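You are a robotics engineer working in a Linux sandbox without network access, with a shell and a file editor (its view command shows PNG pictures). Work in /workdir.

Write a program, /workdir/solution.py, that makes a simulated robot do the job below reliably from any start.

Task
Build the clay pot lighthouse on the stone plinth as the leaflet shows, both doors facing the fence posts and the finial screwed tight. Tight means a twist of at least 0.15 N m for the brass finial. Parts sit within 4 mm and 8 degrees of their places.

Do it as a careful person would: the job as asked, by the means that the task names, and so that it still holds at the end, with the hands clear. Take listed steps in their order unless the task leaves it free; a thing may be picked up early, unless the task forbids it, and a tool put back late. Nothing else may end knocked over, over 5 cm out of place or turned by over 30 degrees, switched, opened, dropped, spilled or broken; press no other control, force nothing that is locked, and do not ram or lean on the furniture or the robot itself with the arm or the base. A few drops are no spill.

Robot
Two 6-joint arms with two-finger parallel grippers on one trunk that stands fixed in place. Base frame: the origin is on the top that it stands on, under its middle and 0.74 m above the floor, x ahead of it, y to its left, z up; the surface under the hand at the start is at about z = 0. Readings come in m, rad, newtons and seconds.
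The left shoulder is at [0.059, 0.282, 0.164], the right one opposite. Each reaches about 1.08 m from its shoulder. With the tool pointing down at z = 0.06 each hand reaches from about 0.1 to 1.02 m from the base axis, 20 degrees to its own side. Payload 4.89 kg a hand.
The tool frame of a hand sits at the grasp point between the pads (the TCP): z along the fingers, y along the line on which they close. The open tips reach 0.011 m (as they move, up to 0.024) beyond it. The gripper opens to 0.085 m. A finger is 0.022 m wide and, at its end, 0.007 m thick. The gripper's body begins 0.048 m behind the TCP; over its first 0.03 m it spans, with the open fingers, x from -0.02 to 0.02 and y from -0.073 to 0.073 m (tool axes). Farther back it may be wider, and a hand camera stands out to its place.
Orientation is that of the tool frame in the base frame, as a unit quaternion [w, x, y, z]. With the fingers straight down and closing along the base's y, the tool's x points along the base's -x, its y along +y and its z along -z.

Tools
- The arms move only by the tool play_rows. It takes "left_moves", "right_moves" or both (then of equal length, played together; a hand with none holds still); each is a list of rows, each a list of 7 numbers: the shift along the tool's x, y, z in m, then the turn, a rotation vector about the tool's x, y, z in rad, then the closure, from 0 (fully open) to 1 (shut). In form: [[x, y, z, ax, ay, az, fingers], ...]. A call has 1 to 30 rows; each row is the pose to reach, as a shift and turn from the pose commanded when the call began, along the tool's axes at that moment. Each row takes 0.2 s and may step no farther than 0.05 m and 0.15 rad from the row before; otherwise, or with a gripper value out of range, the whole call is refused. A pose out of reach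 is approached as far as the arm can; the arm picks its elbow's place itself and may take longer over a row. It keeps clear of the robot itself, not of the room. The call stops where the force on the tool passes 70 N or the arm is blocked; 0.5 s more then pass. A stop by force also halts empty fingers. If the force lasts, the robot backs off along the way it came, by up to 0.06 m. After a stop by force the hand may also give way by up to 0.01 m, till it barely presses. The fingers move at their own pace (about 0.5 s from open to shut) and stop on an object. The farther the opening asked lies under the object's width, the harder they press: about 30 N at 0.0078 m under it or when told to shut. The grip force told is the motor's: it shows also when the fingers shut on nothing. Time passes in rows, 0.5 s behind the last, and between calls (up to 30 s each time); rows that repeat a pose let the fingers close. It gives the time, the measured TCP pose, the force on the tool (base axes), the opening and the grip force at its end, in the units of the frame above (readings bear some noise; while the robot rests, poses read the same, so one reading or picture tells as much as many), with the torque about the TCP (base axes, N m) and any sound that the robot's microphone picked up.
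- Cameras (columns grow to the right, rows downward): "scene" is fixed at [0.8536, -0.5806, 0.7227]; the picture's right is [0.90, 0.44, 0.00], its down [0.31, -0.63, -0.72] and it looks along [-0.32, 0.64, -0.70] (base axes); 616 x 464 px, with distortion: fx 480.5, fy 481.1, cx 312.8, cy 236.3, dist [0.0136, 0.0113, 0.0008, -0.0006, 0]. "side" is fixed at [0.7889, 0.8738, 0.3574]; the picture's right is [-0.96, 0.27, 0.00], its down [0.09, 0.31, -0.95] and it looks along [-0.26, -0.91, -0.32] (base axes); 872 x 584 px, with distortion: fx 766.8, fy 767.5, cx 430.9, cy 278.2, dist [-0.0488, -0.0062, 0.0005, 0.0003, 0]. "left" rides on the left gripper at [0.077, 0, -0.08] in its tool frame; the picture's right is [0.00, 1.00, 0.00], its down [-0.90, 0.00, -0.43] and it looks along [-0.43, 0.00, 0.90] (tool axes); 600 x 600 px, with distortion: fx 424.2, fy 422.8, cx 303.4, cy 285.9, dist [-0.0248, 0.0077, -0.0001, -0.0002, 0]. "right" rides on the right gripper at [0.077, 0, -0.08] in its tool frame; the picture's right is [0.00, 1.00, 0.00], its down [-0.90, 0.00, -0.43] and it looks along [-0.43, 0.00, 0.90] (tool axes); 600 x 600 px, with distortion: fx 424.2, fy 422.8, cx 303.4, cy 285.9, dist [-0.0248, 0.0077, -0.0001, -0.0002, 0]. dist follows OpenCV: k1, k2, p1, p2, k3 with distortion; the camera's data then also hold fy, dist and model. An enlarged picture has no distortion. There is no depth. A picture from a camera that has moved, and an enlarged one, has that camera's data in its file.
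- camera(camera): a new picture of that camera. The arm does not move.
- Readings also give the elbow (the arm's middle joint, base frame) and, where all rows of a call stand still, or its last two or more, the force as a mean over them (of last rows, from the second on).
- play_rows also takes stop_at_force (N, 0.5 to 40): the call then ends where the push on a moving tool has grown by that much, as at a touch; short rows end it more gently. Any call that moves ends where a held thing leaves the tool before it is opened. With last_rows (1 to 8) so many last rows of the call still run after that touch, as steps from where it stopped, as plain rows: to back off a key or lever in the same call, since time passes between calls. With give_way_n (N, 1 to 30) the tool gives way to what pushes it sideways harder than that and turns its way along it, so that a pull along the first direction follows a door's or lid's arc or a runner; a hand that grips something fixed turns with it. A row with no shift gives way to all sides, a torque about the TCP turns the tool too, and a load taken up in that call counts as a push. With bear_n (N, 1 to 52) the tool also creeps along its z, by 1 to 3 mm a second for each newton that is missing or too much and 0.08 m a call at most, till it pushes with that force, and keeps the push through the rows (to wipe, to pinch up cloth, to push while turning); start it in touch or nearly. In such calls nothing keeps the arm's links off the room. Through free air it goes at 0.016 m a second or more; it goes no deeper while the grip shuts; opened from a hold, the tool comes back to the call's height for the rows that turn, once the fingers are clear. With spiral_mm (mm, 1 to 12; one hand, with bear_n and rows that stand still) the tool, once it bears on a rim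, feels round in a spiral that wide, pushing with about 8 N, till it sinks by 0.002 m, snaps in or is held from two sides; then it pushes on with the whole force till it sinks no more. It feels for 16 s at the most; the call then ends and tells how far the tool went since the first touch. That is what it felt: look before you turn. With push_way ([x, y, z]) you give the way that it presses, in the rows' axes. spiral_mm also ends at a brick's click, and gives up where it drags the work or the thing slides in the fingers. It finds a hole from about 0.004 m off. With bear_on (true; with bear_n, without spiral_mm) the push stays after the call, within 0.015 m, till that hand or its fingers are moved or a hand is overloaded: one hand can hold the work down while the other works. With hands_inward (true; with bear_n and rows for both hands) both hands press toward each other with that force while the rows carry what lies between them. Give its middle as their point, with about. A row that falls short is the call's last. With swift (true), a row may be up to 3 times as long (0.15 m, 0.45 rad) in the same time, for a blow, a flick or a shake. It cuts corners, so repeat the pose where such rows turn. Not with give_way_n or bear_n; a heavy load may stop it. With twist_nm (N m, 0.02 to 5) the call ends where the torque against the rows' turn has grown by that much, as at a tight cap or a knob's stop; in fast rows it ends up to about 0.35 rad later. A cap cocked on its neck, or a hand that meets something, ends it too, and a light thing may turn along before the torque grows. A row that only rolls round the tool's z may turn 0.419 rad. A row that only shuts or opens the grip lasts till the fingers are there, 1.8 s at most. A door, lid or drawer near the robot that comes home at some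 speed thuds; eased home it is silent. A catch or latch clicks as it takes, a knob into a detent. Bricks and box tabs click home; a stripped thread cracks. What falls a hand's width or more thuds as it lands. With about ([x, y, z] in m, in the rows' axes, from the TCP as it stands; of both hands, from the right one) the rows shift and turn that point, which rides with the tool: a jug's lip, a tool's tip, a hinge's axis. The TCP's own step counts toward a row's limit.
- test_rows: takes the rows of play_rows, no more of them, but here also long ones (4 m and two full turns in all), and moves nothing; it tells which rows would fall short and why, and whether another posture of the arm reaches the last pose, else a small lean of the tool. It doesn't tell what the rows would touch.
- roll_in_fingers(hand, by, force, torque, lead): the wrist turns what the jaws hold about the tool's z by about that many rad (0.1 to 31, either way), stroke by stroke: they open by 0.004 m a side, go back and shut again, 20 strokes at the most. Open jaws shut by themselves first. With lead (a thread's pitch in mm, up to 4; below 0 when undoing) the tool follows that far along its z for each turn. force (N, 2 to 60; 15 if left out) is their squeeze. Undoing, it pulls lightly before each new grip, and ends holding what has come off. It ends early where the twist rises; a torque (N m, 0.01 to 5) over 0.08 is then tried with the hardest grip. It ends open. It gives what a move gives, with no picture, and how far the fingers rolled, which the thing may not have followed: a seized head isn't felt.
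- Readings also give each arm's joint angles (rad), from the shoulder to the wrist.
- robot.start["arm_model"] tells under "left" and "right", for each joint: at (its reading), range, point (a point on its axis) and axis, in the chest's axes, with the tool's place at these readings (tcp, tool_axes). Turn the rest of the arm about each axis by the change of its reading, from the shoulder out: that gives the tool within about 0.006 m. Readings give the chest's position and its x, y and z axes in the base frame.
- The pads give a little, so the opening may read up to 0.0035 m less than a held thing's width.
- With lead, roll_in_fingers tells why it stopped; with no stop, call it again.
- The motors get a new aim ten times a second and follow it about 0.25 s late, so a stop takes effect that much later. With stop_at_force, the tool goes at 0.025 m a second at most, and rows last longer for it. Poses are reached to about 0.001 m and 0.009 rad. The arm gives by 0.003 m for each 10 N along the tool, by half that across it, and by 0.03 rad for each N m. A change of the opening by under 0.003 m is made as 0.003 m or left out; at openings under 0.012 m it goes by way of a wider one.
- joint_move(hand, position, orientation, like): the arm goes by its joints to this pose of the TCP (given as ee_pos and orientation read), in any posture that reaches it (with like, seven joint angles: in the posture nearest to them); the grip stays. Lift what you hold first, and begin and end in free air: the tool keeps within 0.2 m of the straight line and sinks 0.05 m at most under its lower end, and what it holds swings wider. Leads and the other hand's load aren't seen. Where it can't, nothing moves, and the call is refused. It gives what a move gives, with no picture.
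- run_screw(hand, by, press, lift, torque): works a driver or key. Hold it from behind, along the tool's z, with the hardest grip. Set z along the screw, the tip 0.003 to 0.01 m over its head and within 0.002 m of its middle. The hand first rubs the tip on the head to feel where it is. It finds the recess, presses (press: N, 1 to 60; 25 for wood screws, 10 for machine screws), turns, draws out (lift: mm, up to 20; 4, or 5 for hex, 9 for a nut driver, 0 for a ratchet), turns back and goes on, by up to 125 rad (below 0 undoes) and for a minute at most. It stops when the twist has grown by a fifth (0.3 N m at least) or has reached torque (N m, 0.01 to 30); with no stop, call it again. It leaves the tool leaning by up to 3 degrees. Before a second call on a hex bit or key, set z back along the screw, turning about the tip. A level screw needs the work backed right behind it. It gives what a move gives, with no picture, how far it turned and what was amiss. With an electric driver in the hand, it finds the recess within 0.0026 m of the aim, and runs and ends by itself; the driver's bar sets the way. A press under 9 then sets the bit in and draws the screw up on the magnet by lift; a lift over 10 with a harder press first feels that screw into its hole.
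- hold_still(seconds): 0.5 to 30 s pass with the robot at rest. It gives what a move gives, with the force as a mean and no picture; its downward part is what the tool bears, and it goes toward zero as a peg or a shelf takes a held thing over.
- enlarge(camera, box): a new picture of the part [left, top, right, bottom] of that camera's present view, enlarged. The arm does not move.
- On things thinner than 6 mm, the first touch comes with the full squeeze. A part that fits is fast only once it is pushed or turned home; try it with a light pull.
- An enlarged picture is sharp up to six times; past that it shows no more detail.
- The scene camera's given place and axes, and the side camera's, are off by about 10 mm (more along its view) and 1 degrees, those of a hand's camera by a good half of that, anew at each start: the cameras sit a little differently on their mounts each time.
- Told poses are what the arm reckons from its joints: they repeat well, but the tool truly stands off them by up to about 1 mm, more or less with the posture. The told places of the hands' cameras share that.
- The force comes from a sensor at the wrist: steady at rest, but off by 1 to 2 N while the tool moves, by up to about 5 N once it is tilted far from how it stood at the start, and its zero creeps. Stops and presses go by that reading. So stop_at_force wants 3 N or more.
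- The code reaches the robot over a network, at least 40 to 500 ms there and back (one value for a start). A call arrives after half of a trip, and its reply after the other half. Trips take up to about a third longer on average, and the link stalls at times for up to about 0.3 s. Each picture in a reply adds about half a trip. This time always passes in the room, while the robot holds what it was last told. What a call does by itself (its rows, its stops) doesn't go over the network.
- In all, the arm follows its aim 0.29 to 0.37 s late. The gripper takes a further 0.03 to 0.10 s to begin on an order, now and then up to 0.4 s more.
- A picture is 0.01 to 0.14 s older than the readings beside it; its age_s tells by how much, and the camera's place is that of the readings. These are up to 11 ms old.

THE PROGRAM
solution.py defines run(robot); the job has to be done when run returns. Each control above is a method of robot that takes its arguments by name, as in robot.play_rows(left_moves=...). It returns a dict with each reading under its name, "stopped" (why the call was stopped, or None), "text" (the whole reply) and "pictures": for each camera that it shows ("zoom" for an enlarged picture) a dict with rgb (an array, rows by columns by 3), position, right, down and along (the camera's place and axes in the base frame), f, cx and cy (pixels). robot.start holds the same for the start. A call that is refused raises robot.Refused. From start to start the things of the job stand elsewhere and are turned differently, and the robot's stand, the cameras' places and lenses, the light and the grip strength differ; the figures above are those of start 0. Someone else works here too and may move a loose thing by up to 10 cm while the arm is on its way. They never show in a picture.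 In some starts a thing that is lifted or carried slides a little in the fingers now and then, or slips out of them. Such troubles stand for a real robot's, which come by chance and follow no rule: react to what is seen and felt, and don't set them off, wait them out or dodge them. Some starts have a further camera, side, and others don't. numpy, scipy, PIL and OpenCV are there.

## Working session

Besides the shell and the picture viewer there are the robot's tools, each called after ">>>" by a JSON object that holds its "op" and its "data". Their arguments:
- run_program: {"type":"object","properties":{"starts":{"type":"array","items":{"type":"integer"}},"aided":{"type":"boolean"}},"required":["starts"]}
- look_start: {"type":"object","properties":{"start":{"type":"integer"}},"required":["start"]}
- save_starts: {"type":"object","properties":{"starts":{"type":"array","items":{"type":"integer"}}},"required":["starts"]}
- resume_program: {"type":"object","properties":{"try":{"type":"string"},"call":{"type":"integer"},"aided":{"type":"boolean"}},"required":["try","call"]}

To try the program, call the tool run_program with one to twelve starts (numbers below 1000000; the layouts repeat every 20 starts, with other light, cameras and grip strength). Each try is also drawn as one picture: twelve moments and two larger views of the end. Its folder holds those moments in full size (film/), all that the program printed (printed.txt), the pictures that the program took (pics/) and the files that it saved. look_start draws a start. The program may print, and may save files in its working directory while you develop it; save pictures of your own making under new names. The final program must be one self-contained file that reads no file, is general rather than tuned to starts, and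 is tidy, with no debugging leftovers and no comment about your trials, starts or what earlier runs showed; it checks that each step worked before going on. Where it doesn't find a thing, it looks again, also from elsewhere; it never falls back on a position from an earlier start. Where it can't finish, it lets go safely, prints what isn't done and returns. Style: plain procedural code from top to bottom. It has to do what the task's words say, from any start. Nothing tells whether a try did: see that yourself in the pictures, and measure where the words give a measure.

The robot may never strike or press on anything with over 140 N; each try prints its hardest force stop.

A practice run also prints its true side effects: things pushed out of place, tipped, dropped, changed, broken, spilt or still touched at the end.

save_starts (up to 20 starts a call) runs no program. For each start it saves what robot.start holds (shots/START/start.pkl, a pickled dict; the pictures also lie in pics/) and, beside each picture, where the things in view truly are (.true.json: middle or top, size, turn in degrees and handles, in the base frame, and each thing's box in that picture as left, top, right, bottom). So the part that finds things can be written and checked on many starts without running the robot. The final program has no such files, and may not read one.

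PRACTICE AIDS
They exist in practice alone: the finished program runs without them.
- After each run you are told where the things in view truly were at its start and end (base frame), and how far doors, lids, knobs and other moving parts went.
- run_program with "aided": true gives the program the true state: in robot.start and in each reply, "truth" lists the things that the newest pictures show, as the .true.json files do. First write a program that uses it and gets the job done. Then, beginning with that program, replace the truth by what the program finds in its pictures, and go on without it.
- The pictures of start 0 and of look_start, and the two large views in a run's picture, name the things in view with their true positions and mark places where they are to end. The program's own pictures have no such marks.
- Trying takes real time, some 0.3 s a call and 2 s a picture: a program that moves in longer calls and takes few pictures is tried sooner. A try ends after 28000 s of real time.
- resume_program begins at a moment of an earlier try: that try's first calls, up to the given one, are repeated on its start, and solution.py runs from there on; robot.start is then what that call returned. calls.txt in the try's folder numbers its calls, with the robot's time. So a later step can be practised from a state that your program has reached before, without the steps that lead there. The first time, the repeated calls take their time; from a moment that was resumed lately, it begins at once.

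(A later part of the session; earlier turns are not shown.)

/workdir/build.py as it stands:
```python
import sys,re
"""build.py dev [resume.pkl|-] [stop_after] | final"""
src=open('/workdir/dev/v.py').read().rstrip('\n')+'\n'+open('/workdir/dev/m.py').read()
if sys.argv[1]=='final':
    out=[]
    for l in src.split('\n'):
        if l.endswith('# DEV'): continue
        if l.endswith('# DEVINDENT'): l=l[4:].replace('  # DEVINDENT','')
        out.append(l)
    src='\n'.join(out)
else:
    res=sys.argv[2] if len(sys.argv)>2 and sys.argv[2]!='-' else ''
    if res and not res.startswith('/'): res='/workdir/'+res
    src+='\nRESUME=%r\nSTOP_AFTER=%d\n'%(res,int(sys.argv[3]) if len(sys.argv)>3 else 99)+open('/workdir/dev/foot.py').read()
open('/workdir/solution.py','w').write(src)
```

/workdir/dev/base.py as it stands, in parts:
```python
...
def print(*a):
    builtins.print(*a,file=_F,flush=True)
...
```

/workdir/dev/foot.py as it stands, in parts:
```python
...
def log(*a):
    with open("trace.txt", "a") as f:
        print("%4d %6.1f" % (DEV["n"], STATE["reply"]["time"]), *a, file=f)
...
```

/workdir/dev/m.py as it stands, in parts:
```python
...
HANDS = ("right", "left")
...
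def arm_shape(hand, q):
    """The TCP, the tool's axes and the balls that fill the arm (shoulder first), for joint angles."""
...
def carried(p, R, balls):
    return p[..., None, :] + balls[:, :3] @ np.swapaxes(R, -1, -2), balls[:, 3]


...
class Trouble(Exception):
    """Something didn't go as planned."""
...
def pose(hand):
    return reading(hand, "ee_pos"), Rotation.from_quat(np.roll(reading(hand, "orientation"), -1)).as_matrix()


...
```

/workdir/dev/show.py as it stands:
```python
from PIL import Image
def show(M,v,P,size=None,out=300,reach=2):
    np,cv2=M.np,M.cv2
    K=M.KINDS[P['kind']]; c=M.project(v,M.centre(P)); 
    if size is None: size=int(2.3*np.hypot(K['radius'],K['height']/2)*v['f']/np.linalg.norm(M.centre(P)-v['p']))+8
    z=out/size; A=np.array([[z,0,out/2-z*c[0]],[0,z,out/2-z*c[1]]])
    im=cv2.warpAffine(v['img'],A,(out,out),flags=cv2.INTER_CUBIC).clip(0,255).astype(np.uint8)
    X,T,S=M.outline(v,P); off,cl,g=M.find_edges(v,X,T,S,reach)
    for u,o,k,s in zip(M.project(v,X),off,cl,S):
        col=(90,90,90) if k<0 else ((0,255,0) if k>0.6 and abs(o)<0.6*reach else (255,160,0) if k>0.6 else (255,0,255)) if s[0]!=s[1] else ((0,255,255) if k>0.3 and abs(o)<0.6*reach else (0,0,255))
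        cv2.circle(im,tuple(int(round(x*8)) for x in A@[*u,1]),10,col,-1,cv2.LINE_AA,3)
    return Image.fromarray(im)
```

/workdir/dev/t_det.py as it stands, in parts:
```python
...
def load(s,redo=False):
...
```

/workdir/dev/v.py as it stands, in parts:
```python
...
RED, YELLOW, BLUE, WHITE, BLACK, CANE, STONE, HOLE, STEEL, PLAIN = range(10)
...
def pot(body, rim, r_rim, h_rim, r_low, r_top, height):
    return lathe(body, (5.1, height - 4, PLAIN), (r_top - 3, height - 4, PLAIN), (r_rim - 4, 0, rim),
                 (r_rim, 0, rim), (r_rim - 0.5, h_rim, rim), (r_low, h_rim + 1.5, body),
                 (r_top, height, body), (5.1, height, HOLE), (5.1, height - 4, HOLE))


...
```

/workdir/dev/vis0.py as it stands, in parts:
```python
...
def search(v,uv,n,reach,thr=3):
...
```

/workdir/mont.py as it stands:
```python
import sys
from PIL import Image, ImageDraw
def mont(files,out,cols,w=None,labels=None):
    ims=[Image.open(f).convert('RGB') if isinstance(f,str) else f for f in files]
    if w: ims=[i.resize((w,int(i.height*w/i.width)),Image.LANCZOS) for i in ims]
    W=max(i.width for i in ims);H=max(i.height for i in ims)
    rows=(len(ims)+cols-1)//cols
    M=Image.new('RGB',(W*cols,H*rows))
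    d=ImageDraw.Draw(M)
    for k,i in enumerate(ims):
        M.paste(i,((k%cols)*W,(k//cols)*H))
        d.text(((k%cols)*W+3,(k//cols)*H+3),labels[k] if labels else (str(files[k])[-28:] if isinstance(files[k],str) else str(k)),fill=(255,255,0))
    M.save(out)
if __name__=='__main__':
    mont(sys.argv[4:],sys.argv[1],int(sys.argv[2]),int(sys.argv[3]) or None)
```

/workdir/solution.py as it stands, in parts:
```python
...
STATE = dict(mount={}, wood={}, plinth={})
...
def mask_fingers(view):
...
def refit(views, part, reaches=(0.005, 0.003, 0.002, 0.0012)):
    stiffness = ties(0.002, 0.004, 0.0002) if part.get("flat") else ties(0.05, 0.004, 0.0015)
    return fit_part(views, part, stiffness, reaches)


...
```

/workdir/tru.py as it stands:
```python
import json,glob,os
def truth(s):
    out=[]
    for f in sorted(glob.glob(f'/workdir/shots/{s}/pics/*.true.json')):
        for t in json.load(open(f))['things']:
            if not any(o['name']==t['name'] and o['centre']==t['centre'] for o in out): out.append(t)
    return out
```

```bash
cd /workdir; cat runs/009_start2/trace.txt | cut -c1-170; tail -22 runs/009_start2/moves.txt | cut -c1-200; tail -4 runs/009_start0/moves.txt
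```

```text
  20   31.0 plinth right [446.7  13.7   0. ] -4.395049548366676 0.9941178560256958 [-2.1  0.8  0.6 -0.6 -2.5 -0.4]
  40   69.9 plinth left [446.4  13.4   0. ] -4.3658238113035095 0.9820137619972229 [ 6.9 -1.8  4.   2.6 -3.6  9.9]
  40   69.9 leaflet [325.   28.7   0. ] [0. 0. 0.] 0.5404651
  40   69.9 found white pot [ 295.8 -309.6   32.8] lean 0.0 score 0.93 True True
  40   69.9 found small pot [606.  -20.1  26.1] lean 0.0 score 0.98 True None
  40   69.9 found saucer [466.9 421.6   6.9] lean 0.0 score 0.90 True None
  40   69.9 found cottage pot [ 449.4 -154.6   29.7] lean 0.0 score 0.80 True True
  40   69.9 found cottage roof [609.1  81.   12.5] lean 0.0 score 1.00 True None
  40   69.9 found lantern roof [616.5 400.    8.2] lean 0.0 score 0.98 True None
  40   69.9 found bead [480.3 254.9  22.1] lean 0.0 score 0.92 True None
  40   69.9 found finial [480.  314.9  21.1] lean 0.0 score 0.99 True None
  40   69.9 found spacer [ 560.8 -170.6   27.1] lean 0.0 score 0.97 True None
  40   69.9 found spacer [ 608.8 -168.    27.1] lean 0.0 score 0.98 True None
  40   69.9 found post [665.  273.9  22.2] lean 0.0 score 0.97 True None
  40   69.9 found post [677.9 102.7  22.2] lean 0.0 score 0.98 True None
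  40   69.9 found post [669.9  67.7  22.2] lean 0.0 score 0.98 True None
  40   69.9 found post [616.3 214.8  31.1] lean 0.0 score 0.96 True None
  40   69.9 found red pot [ 608.3 -333.7   36.3] lean 0.0 score 0.65 True None
  40   69.9 plan white pot direct 3.5 cost 3.5 right tilt 60 roll 300 yaw 0 [ 295.8 -309.6    0. ] [424.8  55.5  22. ]
  44   95.7 confirm white pot [0.3 0.2 0. ] lean 0.0 score 0.74
  47   99.9 confirm white pot [0.1 0.6 0.3] lean 0.0 score 0.74
  48  101.8 gripped 59.2 60.59147444441906
  52  111.2 held tight [ 0.5 -0.   0.4] [-0.1  0.1 -0.1] 0.69 y 0.19
  52  111.2 held loose [ 0.7 -0.   0.3] [-0.1  0.2 -0.2] 0.73 y 0.15
  53  115.3 lower 144.4 [ -0.6   0.2 144.1] [ 0.3  0.8 -0.1]
  55  118.8 lower 135.4 [ -0.5   0.2 134.9] [ 1.   0.7 -0.1]
  56  121.5 lower 89.9 [-0.1 -0.1 89.9] [ 0.5  0.8 -0.3]
  57  124.0 lower 44.9 [ 0.2 -0.  45.3] [ 0.1  1.2 -0.3]
  58  126.6 lower 4.0 [0.2 0.1 3.8] [0.6 1.3 0.2]
  59  128.7 lower -4.0 [0.  0.3 0.3] [0.  1.5 1.2]
  63  133.2 placed white pot [0.  0.8 0.5] lean 0.4 score 0.45
  63  133.2 plan spacer direct 2.8 cost 2.8 right tilt 60 roll 330 yaw 15 [ 608.8 -168.     9.1] [424.8  55.5  87.6]
  65  138.4 confirm spacer [ 0.3 -0.1 -0. ] lean 0.0 score 0.95
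  68  142.6 confirm spacer [-0.1 -0.2 -0.1] lean 0.0 score 0.93
  69  144.0 gripped 20.9 20.994228887306136
  72  149.3 held tight [-0.2 -0.2  0.5] [0.  0.2 0. ] 0.89 y 0.05
  72  149.3 held loose [-1.8 -0.2  2.3] [ 0.  -0.7  0.1] 0.88 y 0.07
  73  151.0 lower 140.4 [ -0.1  -0.2 141.2] [-0.6  0.6  0.2]
  75  154.2 lower 131.4 [ -0.   -0.1 131.5] [-1.1  1.3  1.4]
  76  156.9 lower 86.5 [-0.2  0.1 87.1] [-0.4  2.   0.8]
  77  159.5 lower 42.1 [ 0.   0.1 42. ] [-0.6  0.2 -0.8]
  78  161.8 lower 4.0 [0.1 0.5 4. ] [-0.8  0.9  0.3]
  79  164.3 lower -4.0 [0.3 1.  0. ] [-1.1  1.8  0.5]
  83  168.5 placed spacer [ 0.1  0.6 -0.3] lean 0.4 score 0.87
  83  168.5 plan red pot direct 2.2 cost 2.2 right tilt 68 roll 330 yaw 15 [ 608.3 -333.7    9. ] [424.8  55.5  73.1]
  85  172.8 confirm red pot [-0.9  0.8  0. ] lean 0.0 score 0.64
  88  177.0 confirm red pot [ 0.2 -0.1  0.1] lean 0.0 score 0.64
  90  179.9 gripped 53.199999999999996 54.04051968721173
  94  187.3 held tight [ 0.4 -0.8  0.1] [-0.1  0.7 -0.2] 0.46 y 0.06
  94  187.3 held loose [ 0.8 -0.8  0.1] [-0.1  1.3 -0.3] 0.59 y 0.03
  95  191.1 lower 104.4 [ -0.4   0.1 104.4] [-1.5  1.9 -0.8]
  97  194.3 lower 95.4 [ 0.   0.6 95. ] [-1.4  1.5 -1. ]
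  98  196.8 lower 50.0 [ 0.6 -0.3 50.4] [-1.6  1.6 -0.1]
  99  199.3 lower 5.4 [ 0.3 -0.2  5.1] [-1.8  1.3 -1.1]
 100  201.7 lower -4.0 [-0.6  0.3  1.5] [-1.7  1.1  1.3]
 104  205.8 placed red pot [-1.2  0.5  0.6] lean 1.0 score 0.44
 104  205.8 plan spacer direct 2.4 cost 2.4 right tilt 60 roll 330 yaw 15 [ 560.8 -170.6    9.1] [424.8  55.5 127.6]
 106  209.4 confirm spacer [ 0.4 -0.1 -0. ] lean 0.0 score 0.97
 109  213.4 confirm spacer [-0.2 -0.2 -0.1] lean 0.0 score 0.91
 110  214.8 gripped 20.400000000000002 20.994228887306136
 113  220.1 held tight [-0.1 -0.2  0.4] [-0.1  0.3 -0.2] 0.99 y 0.04
 113  220.1 held loose [-1.8 -0.2  2.2] [-0.1 -0.6 -0.2] 0.94 y 0.06
 114  221.8 lower 100.4 [  1.1  -0.1 101.1] [-1.3  1.6 -0.5]
 116  225.0 lower 91.4 [ 0.6 -1.  91.7] [-2.4  0.8 -0.2]
 117  227.7 lower 46.7 [-0.4  0.2 46. ] [-1.4  0.4  0. ]
 118  230.3 lower 4.0 [-0.3  0.4  4.6] [-1.4  0.9  0.2]
 119  232.6 lower -4.0 [-0.5 -0.4  1. ] [-1.6  0.9  1.1]
 123  236.8 placed spacer [-0.7 -0.1  0.3] lean 0.3 score 0.90
 123  236.8 plan small pot direct 2.0 cost 2.0 right tilt 60 roll 315 yaw 30 [606.  -20.1   0.7] [424.8  55.5 116.9]
 125  239.9 confirm small pot [-0.3 -0.5  0. ] lean 0.0 score 0.93
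 128  244.1 confirm small pot [ 0.4 -0.   0.2] lean 0.1 score 0.90
 130  246.9 gripped 47.6 48.562801819383274
 133  252.6 held tight [ 0.4 -0.6  0.3] [-0.   0.5 -0. ] 0.80 y -0.04
 133  252.6 held loose [ 0.7 -0.6  0.1] [-0.   0.7 -0.1] 0.82 y -0.06
 134  256.2 lower 64.4 [ 0.1  0.4 64.8] [-1.4  0.8  0. ]
 136  259.4 lower 55.4 [ 0.2 -0.1 56. ] [-1.3  1.4 -0.6]
 137  262.0 lower 11.0 [ 0.2  0.2 11.1] [-1.   1.4 -0.4]
 138  263.1 lower 4.0 [0.3 0.4 4.1] [-1.   0.5 -0.2]
 139  264.6 lower -4.0 [-0.1 -0.1  3.1] [-1.3  0.6  0.7]
 140  266.0 lower -4.0 [-0.1  0.1  3. ] [-1.2  0.5  0.7]
 141  267.4 lower -4.0 [-0.1  0.2  3. ] [-1.3  0.6  0.6]
 142  268.8 lower -4.0 [-0.   0.3  3.1] [-1.5  1.3  0.6]
 143  270.2 lower -4.0 [-0.1  0.2  3. ] [-1.6  0.8  1.1]
 144  271.6 lower -4.0 [-0.   0.3  3. ] [-0.9  1.4  0.5]
 145  273.0 lower -4.0 [-0.   0.3  3. ] [-0.6  1.5  0.5]
 146  274.4 lower -4.0 [-0.   0.3  3. ] [-0.7  1.2  1.1]
 147  275.8 lower -4.0 [0.3 0.3 3.1] [-1.2  1.5  0.7]
 148  277.2 lower -4.0 [ 0.3 -0.   3.1] [-1.4  1.6  1.3]
 148  277.2 TROUBLE the small pot sticks
124 239.9 play_rows right 7 [648.5 -61.3 120.2] F [-1.0, 1.3, 0.1] T [-0.07, -0.1, 0.03] w 0.0853 0.0 [0.101, 0.85, 0.0, 1.061, 1.07, 0.831, 0.541] None
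126 241.6 play_rows right 4 [635.8 -51.3  62.4] F [0.4, 1.4, 0.3] T [-0.09, -0.01, 0.15] w 0.0624 0.0 [0.119, 0.881, 0.0, 1.159, 1.218, 0.827, 0.567] None
127 244.1 play_rows right 9 [611.6 -25.4  42.1] F [-0.3, 0.6, 0.6] T [-0.06, -0.1, 0.02] w 0.0624 0.1 [0.155, 0.867, 0.0, 1.255, 1.33, 0.789, 0.602] None
129 245.2 play_rows right 1 [612.  -27.3  42. ] F [-0.3, 1.5, 0.4] T [-0.13, -0.08, 0.09] w 0.0624 0.1 [0.154, 0.867, 0.0, 1.255, 1.328, 0.791, 0.6] None
130 246.9 play_rows right 1 [611.7 -27.1  42.2] F [-0.7, 0.8, -0.4] T [0.01, -0.01, 0.01] w 0.0476 30.4 [0.155, 0.869, 0.0, 1.248, 1.318, 0.796, 0.593] None
131 248.6 play_rows right 4 [611.3 -26.9  92.1] F [-1.0, 1.1, 0.0] T [-0.09, -0.13, -0.01] w 0.0476 30.8 [0.155, 0.81, 0.0, 1.218, 1.229, 0.796, 0.595] None
132 252.6 play_rows right 16 [433.5  53.6 285.3] F [-1.6, 0.8, -0.6] T [-0.03, -0.11, 0.01] w 0.0476 30.1 [0.422, 0.581, 0.0, 1.079, 0.764, 0.929, 0.447] None
134 256.2 play_rows right 13 [433.3  53.1 222.9] F [-1.4, 0.8, 0.0] T [-0.05, -0.15, 0.02] w 0.0476 30.8 [0.424, 0.606, 0.0, 1.196, 0.913, 0.937, 0.449] None
135 257.1 play_rows right 1 [432.8  52.1 220.7] F [-0.9, 1.5, -0.7] T [-0.08, -0.04, 0.11] w 0.0476 30.4 [0.422, 0.602, 0.0, 1.208, 0.923, 0.935, 0.442] None
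136 259.4 play_rows right 8 [433.4  52.5 214.1] F [-1.3, 1.4, -0.6] T [-0.07, -0.08, 0.09] w 0.0476 30.1 [0.422, 0.607, 0.0, 1.216, 0.937, 0.934, 0.45] None
137 262.0 play_rows right 9 [433.4  52.7 169.2] F [-1.0, 1.4, -0.4] T [-0.09, -0.08, 0.1] w 0.0476 29.8 [0.422, 0.642, 0.0, 1.281, 1.035, 0.934, 0.45] None
138 263.1 play_rows right 2 [433.5  53.  162.2] F [-1.0, 0.5, -0.2] T [-0.02, -0.08, 0.01] w 0.0476 30.7 [0.424, 0.651, 0.0, 1.283, 1.044, 0.939, 0.445] None
139 264.6 play_rows right 11 [433.1  52.5 161.2] F [-1.3, 0.6, 0.7] T [0.01, -0.07, -0.03] w 0.0476 30.5 [0.424, 0.651, 0.0, 1.285, 1.045, 0.939, 0.445] stopped in row 5 (right hand): the force on the
140 266.0 play_rows right 9 [433.1  52.7 161.1] F [-1.2, 0.5, 0.7] T [0.02, -0.05, -0.03] w 0.0476 30.9 [0.424, 0.651, 0.0, 1.285, 1.045, 0.939, 0.445] stopped in row 4 (right hand): the force on the 
141 267.4 play_rows right 9 [433.1  52.8 161.1] F [-1.3, 0.6, 0.6] T [0.0, -0.06, 0.0] w 0.0476 30.7 [0.424, 0.653, 0.0, 1.285, 1.045, 0.939, 0.445] stopped in row 4 (right hand): the force on the too
142 268.8 play_rows right 9 [433.   52.5 161.2] F [-1.5, 1.3, 0.6] T [-0.07, -0.07, 0.08] w 0.0476 30.9 [0.422, 0.646, 0.0, 1.297, 1.056, 0.932, 0.443] stopped in row 4 (right hand): the force on the 
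143 270.2 play_rows right 9 [433.1  52.5 161.1] F [-1.6, 0.8, 1.1] T [-0.03, -0.09, 0.01] w 0.0476 30.5 [0.422, 0.646, 0.0, 1.297, 1.056, 0.93, 0.443] stopped in row 4 (right hand): the force on the t
144 271.6 play_rows right 9 [433.2  52.8 161.1] F [-0.9, 1.4, 0.5] T [-0.05, 0.03, 0.13] w 0.0476 30.9 [0.422, 0.649, 0.0, 1.29, 1.051, 0.934, 0.45] stopped in row 4 (right hand): the force on the too
145 273.0 play_rows right 9 [433.2  52.8 161.1] F [-0.6, 1.5, 0.5] T [-0.05, 0.05, 0.15] w 0.0476 30.6 [0.422, 0.649, 0.0, 1.29, 1.051, 0.934, 0.45] stopped in row 4 (right hand): the force on the too
146 274.4 play_rows right 9 [433.3  52.8 161.1] F [-0.7, 1.2, 1.1] T [-0.06, -0.07, 0.1] w 0.0476 30.6 [0.422, 0.649, 0.0, 1.29, 1.049, 0.934, 0.449] stopped in row 4 (right hand): the force on the to
147 275.8 play_rows right 9 [433.4  52.9 161.2] F [-1.2, 1.5, 0.7] T [-0.06, -0.06, 0.1] w 0.0476 30.4 [0.424, 0.649, 0.0, 1.286, 1.051, 0.939, 0.449] stopped in row 4 (right hand): the force on the t
148 277.2 play_rows right 9 [433.4  52.6 161.2] F [-1.4, 1.6, 1.3] T [-0.07, -0.13, 0.07] w 0.0476 30.4 [0.424, 0.649, 0.0, 1.286, 1.051, 0.939, 0.449] stopped in row 4 (right hand): the force on the 
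41 90.1 play_rows left 20 [ 343.4 -173.6  279.1] F [0.2, 0.3, 0.2] T [-0.03, 0.05, -0.01] w 0.0851 0.1 [0.92, 0.374, 0.0, 1.295, 1.663, 1.571, 0.25] None
42 91.1 play_rows left 1 [ 343.6 -173.4  279.2] F [0.0, 0.2, 0.2] T [-0.01, 0.03, 0.0] w 0.0851 0.0 [0.92, 0.372, 0.0, 1.297, 1.665, 1.569, 0.248] None
43 92.8 play_rows left 5 [ 343.2 -173.1  320.1] F [-0.2, -0.1, -0.3] T [0.02, 0.0, -0.02] w 0.0851 0.1 [0.92, 0.367, 0.0, 1.201, 1.564, 1.569, 0.248] None
44 94.3 play_rows left 4 [ 343.3 -173.5  389. ] F [0.0, -0.3, 0.2] T [0.03, 0.02, -0.04] w 0.0851 0.0 [0.92, 0.386, 0.0, 0.998, 1.379, 1.569, 0.248] None
```

```bash
cd /workdir; cat runs/009_start10/trace.txt | cut -c1-170 | grep -v found; head -16 runs/009_start10/moves.txt | cut -c1-220
```

```text
  28   49.6 plinth right [404.   84.3   0. ] 6.7945352950208235 0.9852008819580078 [-8.5 -7.7 -5.3 -3.4 -1.5 -7.6]
  48   95.7 plinth left [403.9  83.8   0. ] 6.765966956720746 0.9898654818534851 [ -3.8  14.3  -0.9  -3.5  -2.7 -12.6]
  48   95.7 leaflet [280.  114.3   0. ] [0. 0. 0.] 0.3967746
  48   95.7 plan white pot direct 3.6 cost 3.6 right tilt 60 roll 300 yaw 0 [ 357.4 -243.5    9.1] [374.4 121.1  22. ]
  52  123.4 confirm white pot [-1.1 -0.1  0.1] lean 0.0 score 0.77
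  55  128.6 confirm white pot [-0.  -0.   0.3] lean 0.1 score 0.80
  57  132.5 gripped 58.8 60.59147444441906
  61  142.7 held tight [0.7 1.1 0. ] [-0.1 -0.2 -0.1] 0.68 y 0.71
  61  142.7 held loose [ 0.9  1.2 -0.1] [-0.1 -0.1 -0.2] 0.68 y 0.75
  62  147.5 lower 144.4 [  0.4   0.4 144.2] [ 2.1 -1.1 -0.4]
  64  151.5 lower 135.4 [ -0.5   0.1 135.5] [ 1.9 -0.9 -0.5]
  65  154.3 lower 90.5 [ 0.7 -0.  90.2] [ 1.6 -0.7 -0.3]
  66  157.3 lower 45.2 [-0.   0.2 45.4] [ 1.5 -1.3 -0.3]
  67  160.1 lower 4.0 [-0.  -0.1  3.5] [ 1.4 -1.1 -0.6]
  68  162.2 lower -4.0 [ 0.3 -0.   1.4] [ 1.2 -0.3  0.7]
  72  167.2 placed white pot [0.3 0.7 0.3] lean 0.3 score 0.46
  72  167.2 plan spacer direct 2.9 cost 2.9 right tilt 60 roll 315 yaw 15 [624.5  10.6   0.1] [374.4 121.1  87.6]
  74  172.7 confirm spacer [ 0.7  0.  -0. ] lean 0.0 score 0.95
  77  177.7 confirm spacer [-0.  0. -0.] lean 0.1 score 0.48
  77  177.7 TROUBLE the spacer isn't where it was
  86  196.8 plan spacer direct 2.7 cost 2.7 right tilt 60 roll 330 yaw 0 [575.7 -22.3   0.1] [374.4 121.1  87.6]
  89  206.3 confirm spacer [ 0.4  0.4 -0. ] lean 0.0 score 0.96
  92  211.4 confirm spacer [-0.1 -0.1 -0.1] lean 0.1 score 0.89
  93  213.4 gripped 20.400000000000002 20.994228887306136
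  96  219.0 held tight [-0.   1.2  0.3] [-0.2 -0.1 -0.4] 0.92 y 0.52
  96  219.0 held loose [-1.   1.2  1.4] [-0.4 -0.6 -0.7] 0.94 y 0.59
  97  221.5 lower 140.4 [  0.7   0.1 140.1] [ 2.6 -1.9  0.2]
  99  225.3 lower 131.4 [ -0.2   0.4 132.1] [ 1.9 -1.5 -0.4]
 100  228.1 lower 87.1 [ 0.3  0.2 86.8] [ 2.  -1.9 -0.6]
 101  231.1 lower 41.8 [-0.1 -0.7 41.9] [ 1.5 -1.7 -0.9]
 102  233.7 lower 4.0 [-0.3 -0.4  4.3] [ 2.  -1.8 -0.6]
 103  236.3 lower -4.0 [-0.2 -0.4  0.4] [ 2.2 -1.6  0.7]
 107  241.3 placed spacer [ 0.3  0.4 -0.2] lean 0.4 score 0.86
 107  241.3 plan red pot direct 3.1 cost 3.1 right tilt 60 roll 315 yaw 30 [566.3 135.1   0.2] [374.4 121.1  73.1]
 109  245.0 confirm red pot [-0.6  1.4  0. ] lean 0.1 score 0.80
 112  250.2 confirm red pot [ 0.1 -0.1  0.2] lean 0.1 score 0.75
 113  253.2 gripped 53.6 54.8339082769995
 116  259.2 held tight [ 1.1  1.  -0.1] [-0.1  1.  -0.1] 0.70 y 0.51
 116  259.2 held loose [ 2.   1.1 -0.9] [-0.2  1.6 -0.3] 0.80 y 0.61
 117  263.6 lower 104.4 [ -0.3   0.3 105. ] [ 2.5 -2.1 -1. ]
 119  267.4 lower 95.4 [-0.4  0.3 95.2] [ 2.7 -1.8 -1.1]
 120  270.2 lower 50.2 [ 0.7 -0.8 50.3] [ 2.5 -2.2 -1. ]
 121  273.2 lower 5.3 [-0.8  0.3  5.4] [ 2.5 -2.6 -0.7]
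 122  275.4 lower -4.0 [-0.2 -0.1  3.5] [ 2.4 -2.7 -0.4]
 123  277.1 lower -4.0 [-0.2 -0.1  3.5] [ 2.2 -2.7  0.4]
 124  278.8 lower -4.0 [-0.2 -0.   3.5] [ 2.3 -2.6  0.4]
 125  280.5 lower -4.0 [-0.2 -0.1  3.5] [ 2.2 -2.2  0.1]
 126  282.1 lower -4.0 [ 0.2 -0.   3.5] [ 1.8 -2.1  0.5]
 127  283.8 lower -4.0 [ 0.2 -0.   3.5] [ 1.9 -2.1  0.4]
 128  285.6 lower -4.0 [0.3 0.1 3.5] [ 2.3 -1.8  0.1]
 129  287.4 lower -4.0 [0.3 0.1 3.5] [ 2.2 -2.4  0. ]
 130  289.1 lower -4.0 [0.3 0.2 3.5] [ 2.3 -2.  -0.3]
 131  290.9 lower -4.0 [0.3 0.5 3.6] [ 2.1 -2.2  0.1]
 131  290.9 TROUBLE the red pot sticks
1 1.4 joint_move left 0 [159.8 828.  404. ] F [0.3, -0.3, 0.7] T [0.05, 0.06, 0.01] w 0.0852 0.1 [2.135, -1.333, 0.0, 1.117, -0.22, 1.574, 2.138] None
2 3.1 joint_move left 0 [  9.  751.1 466.9] F [0.4, 0.8, 0.1] T [-0.12, 0.08, 0.0] w 0.0852 0.1 [1.829, -1.203, 0.0, 1.176, -0.028, 1.571, 1.831] None
3 4.6 joint_move left 0 [-84.9 621.8 514.7] F [-0.3, 0.1, 0.9] T [-0.02, -0.02, -0.01] w 0.0852 0.0 [1.517, -1.065, 0.0, 1.227, 0.159, 1.573, 1.518] None
4 6.2 joint_move left 0 [-102.5  473.1  543.4] F [0.2, 0.1, 0.7] T [-0.04, 0.03, 0.01] w 0.0852 0.0 [1.213, -0.93, 0.0, 1.281, 0.347, 1.573, 1.215] None
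5 7.7 joint_move left 0 [-47.1 339.3 555.5] F [-0.2, 0.7, 0.8] T [-0.14, -0.03, 0.01] w 0.0852 0.0 [0.981, -0.782, 0.0, 1.34, 0.555, 1.573, 0.981] None
6 9.4 joint_move left 0 [ 66.9 253.  549.9] F [0.2, 0.1, 0.2] T [-0.03, 0.05, 0.02] w 0.0852 0.1 [0.597, -0.661, 0.0, 1.389, 0.726, 1.571, 0.597] None
7 10.9 joint_move left 0 [210.5 234.5 527.2] F [-0.3, 0.4, -0.8] T [-0.08, -0.04, 0.02] w 0.0852 0.1 [0.291, -0.525, 0.0, 1.443, 0.915, 1.569, 0.291] None
8 12.6 joint_move left 0 [350.  290.3 489.6] F [0.1, 1.0, -0.7] T [-0.15, 0.02, 0.01] w 0.0852 0.1 [-0.016, -0.393, 0.0, 1.501, 1.107, 1.569, -0.016] None
9 14.1 play_rows left 2 [349.6 289.6 490.4] F [0.4, 0.7, -0.6] T [-0.1, 0.06, 0.01] w 0.0852 0.0 [-0.012, -0.393, 0.0, 1.497, 1.107, 1.571, -0.012] None
10 15.5 play_rows left 2 [350.2 290.4 490.5] F [0.4, 0.7, -0.8] T [-0.12, 0.07, 0.01] w 0.0852 0.0 [-0.016, -0.393, 0.0, 1.499, 1.107, 1.571, -0.016] None
11 19.1 play_rows right 13 [ 370.9 -229.9  412. ] F [1.4, -1.9, -0.9] T [0.28, 0.23, -0.16] w 0.0852 0.1 [0.124, -0.014, 0.0, 1.379, 0.796, 1.503, 0.103] None
13 21.7 play_rows right 5 [ 448.7 -290.2  375. ] F [0.5, -0.4, -0.4] T [0.07, 0.07, -0.01] w 0.0852 0.1 [-0.01, -0.112, 0.0, 1.564, 1.234, 1.569, -0.007] None
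15 24.3 play_rows right 5 [ 597.7 -269.4  390.3] F [0.1, -0.7, -0.3] T [0.11, 0.0, 0.01] w 0.0852 0.2 [0.031, 0.122, 0.0, 1.33, 1.456, 1.571, 0.028] None
17 27.1 play_rows right 6 [ 616.9 -120.3  369.2] F [-0.3, -0.4, 0.0] T [0.07, -0.05, 0.01] w 0.0852 0.1 [0.283, 0.305, 0.0, 1.157, 1.466, 1.574, 0.279] None
19 29.7 play_rows right 5 [ 488.5 -159.2  400.9] F [1.0, -0.8, -0.7] T [0.15, 0.17, -0.04] w 0.0852 0.0 [0.239, 0.169, 0.0, 1.201, 1.063, 1.497, 0.234] None
21 32.3 play_rows right 5 [524.2 -29.6 388.8] F [0.7, -1.2, -0.4] T [0.2, 0.12, -0.07] w 0.0852 0.1 [0.417, 0.45, 0.0, 0.859, 0.986, 1.428, 0.394] None
```

View /workdir/runs/009_start2/film.png

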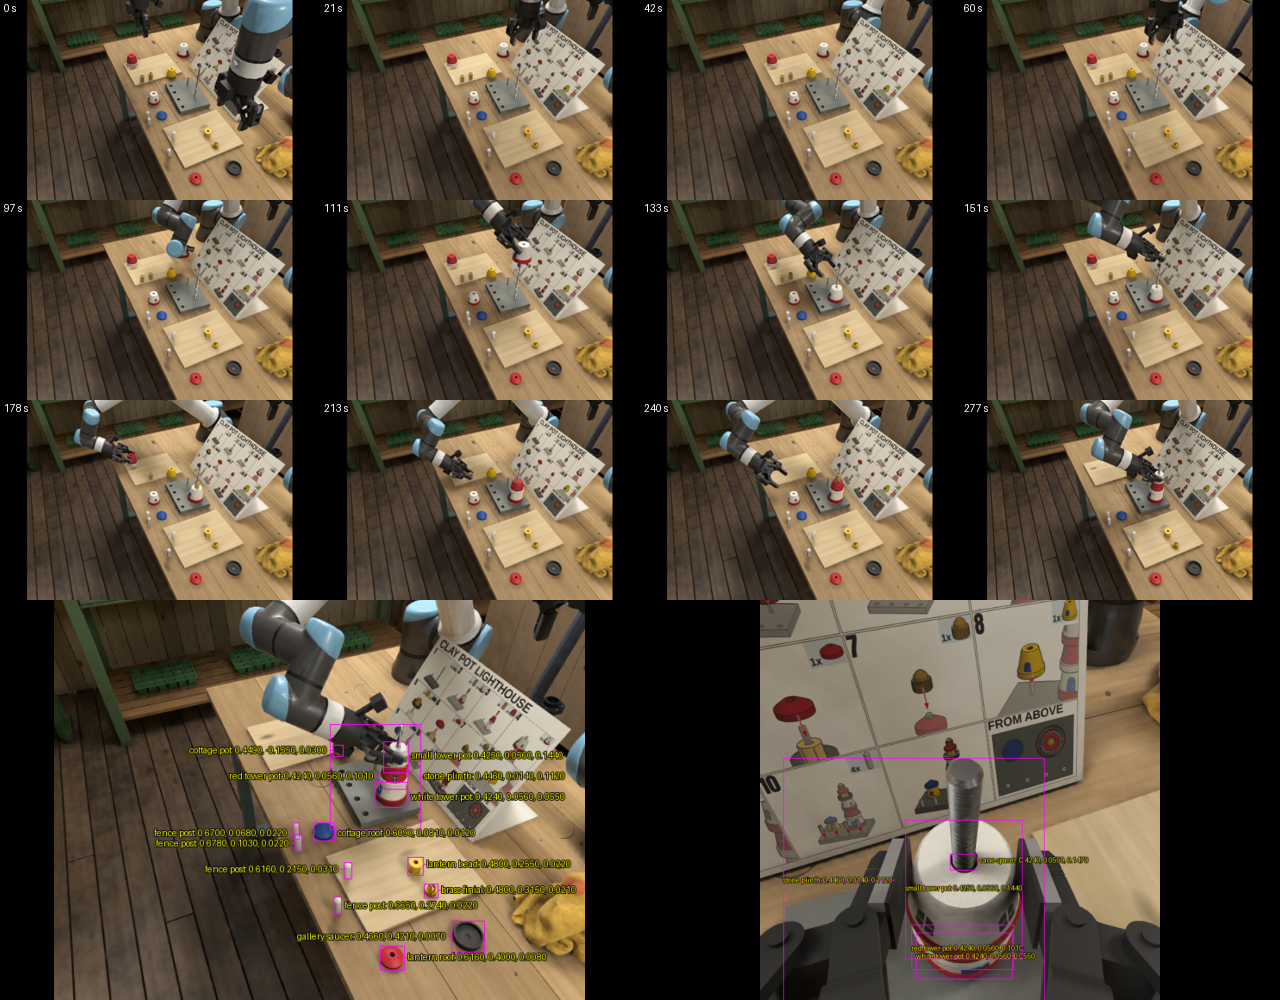

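```bash
cd /workdir; cat > dev/lv.py <<'E'
import sys,pickle,glob,os; sys.path.insert(0,'/workdir'); sys.path.insert(0,'/workdir/dev')
import solution as M
from solution import *
from show import show
from mont import mont
from PIL import Image
def rundir(r): return r if '/' in r else '/workdir/runs/'+r
def state(r,n=None):
    fs=sorted(glob.glob(rundir(r)+'/states/*.pkl'))
    f=[f for f in fs if n is None or int(os.path.basename(f)[:4])<=n]
    S=pickle.load(open((f or fs[:1])[-1],'rb')); STATE.clear(); STATE.update(S); return S
def view(r,n):
    v=pickle.load(open(rundir(r)+'/views/%04d.pkl'%n,'rb'))
    v['img']=cv2.imdecode(v.pop('png'),1).astype(np.float32); mask_fingers(v); v['n']=n; return v
def numbers(r): return [int(os.path.basename(f)[:4]) for f in sorted(glob.glob(rundir(r)+'/views/*.pkl'))]
def img(v): return Image.fromarray(v['img'].astype(np.uint8))
M.log=lambda *a:print(*a)
E
python3 - <<'E'
import sys; sys.path.insert(0,'dev')
from lv import *
from tru import truth
print({t['name']:t['size'] for t in truth(2)})
r='009_start2'; ims=[]
for kind,ns in(('white pot',(44,47)),('red pot',(85,88)),('small pot',(125,128))):
    state(r,ns[0]); P=[p for p in STATE['loose'] if p['kind']==kind][0]; V=[view(r,n) for n in ns]; P=refit(V,P)
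    ims+=[show(M,v,P,out=600,reach=4) for v in V]
mont(ims,'pics/t.png',3)
E
```

```text
{'stone plinth': [0.2, 0.15, 0.224], 'white tower pot': [0.076, 0.076, 0.066], 'cane spacer': [0.021, 0.021, 0.036], 'red tower pot': [0.066, 0.066, 0.055], 'small tower pot': [0.058, 0.058, 0.051], 'gallery saucer': [0.055, 0.055, 0.014], 'lantern bead': [0.028, 0.028, 0.026], 'lantern roof': [0.042, 0.042, 0.016], 'cottage pot': [0.052, 0.052, 0.042], 'cottage roof': [0.048, 0.048, 0.024], 'fence post': [0.014, 0.014, 0.044], 'brass finial': [0.024, 0.024, 0.024]}
```

View /workdir/pics/t.png

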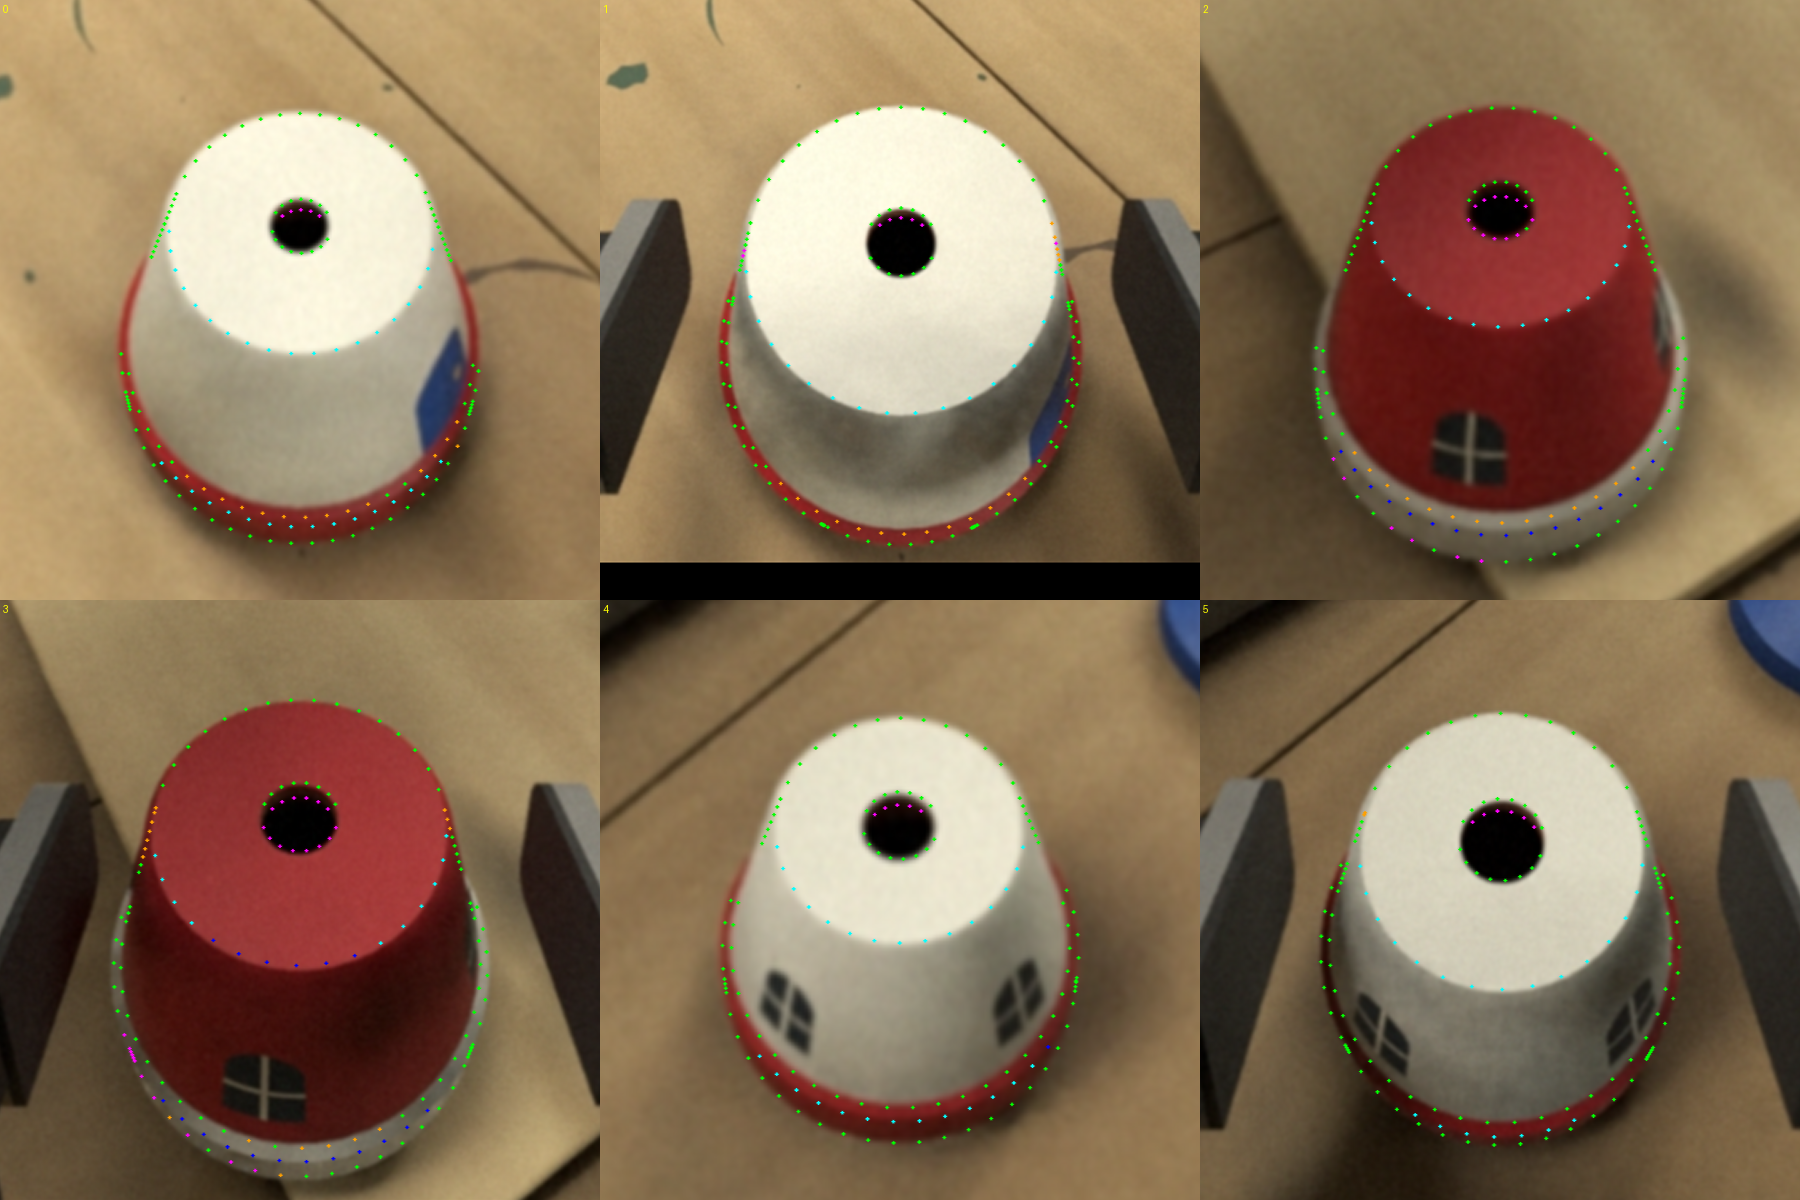

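```bash
cd /workdir; cat > ed.py <<'E'
class Ed:
    def __init__(s,f): s.f='/workdir/dev/'+f; s.s=open(s.f).read()
    def __call__(s,a,b):
        assert s.s.count(a)==1,(s.s.count(a),a); s.s=s.s.replace(a,b); open(s.f,'w').write(s.s)
    def fn(s,name,new):
        import re
        i=s.s.index('\ndef %s('%name)+1; m=re.search(r'\n\n\n(?=\S)',s.s[i:]); j=i+m.start() if m else len(s.s)-1
        s.s=s.s[:i]+new.strip('\n')+s.s[j:]; open(s.f,'w').write(s.s)
m=Ed('m.py'); v=Ed('v.py')
E
python3 - <<'E'
from ed import *
m('''    other = HANDS[hand == "right"]
    idle = arm_shape(other, STATE["idle"][other])[2]
''','''    other = HANDS[hand == "right"]
    idle = min_gap = np.minimum(*(ball_gap(balls, bulk(other, STATE["idle"][other])) for balls in (arm, carried(p, R, HAND_BULK))))
''')
m("idle = min_gap = np.minimum(*(ball_gap(balls, bulk(other, STATE[\"idle\"][other])) for balls in (arm, carried(p, R, HAND_BULK))))",
  "idle = ball_gap(bulk(p, R, arm), bulk(*arm_shape(other, STATE[\"idle\"][other])))")
m("ball_gap(arm, idle) - 0.04","idle - 0.04")
m('''def ball_gap(''','''def bulk(p, R, arm):
    """A few big balls round an arm and its hand."""
    hand = carried(p, R, np.array([[0, 0, -0.04, 0.08], [0.03, 0, -0.11, 0.085], [0, 0, -0.18, 0.05]]))
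    return np.concatenate([arm[0][..., ::2, :], hand[0]], -2), np.r_[arm[1][::2] + 0.01, hand[1]]


def ball_gap(''')
m('''        if stopped:
            return False
    return True
''','''        if stopped:
            return False
        if np.linalg.norm(pose(hand)[0] - places[:first + 20][-1]) > 0.01:
            raise Trouble("the arm fell short")
    return True
''')
m('''    if np.linalg.norm(pose(hand)[0] - p) > 0.01:
        raise Trouble("the arm fell short")


def use''','''

def use''')
m("            if height < 0.0025:\n","            if height < 0.005:\n")
m('''    seen = refit(views, part)
    log("confirm"''','''    seen = refit(views[-1:], part)
    if seen["score"] > 0.5 and len(views) > 1:
        seen = refit(views, seen)
    log("confirm"''')
m("busy=None, held=None,","busy=None, held=None, last=np.array([0.5, 0, 0]),")
v('''(5.1, height - 4, PLAIN), (r_top - 3, height - 4, PLAIN)''','''(5.1, height - 4, HOLE), (r_top - 3, height - 4, HOLE)''')
v('''(r_low, h_rim + 1.5, body)''','''(r_low, h_rim + 2.2, body)''')
v('''"white pot": pot(WHITE, RED, 38, 12.3, 36.1, 22.65, 65.6)''','''"white pot": pot(WHITE, RED, 38, 12.3, 35.7, 22.7, 66)''')
v('''"red pot": pot(RED, WHITE, 33, 10.5, 31.05, 19.45, 54.5)''','''"red pot": pot(RED, WHITE, 33, 10.5, 30.5, 19.6, 55)''')
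v('''9.8, 26.9, 17.0, 50.7)''','''9.8, 26.6, 17.0, 51)''')
v('''9, 23.9, 15.1, 41)''','''8.3, 23.9, 15.1, 41.6)''')
E
python3 build.py dev; python3 -c "import solution"
```

```text
(no output)
```

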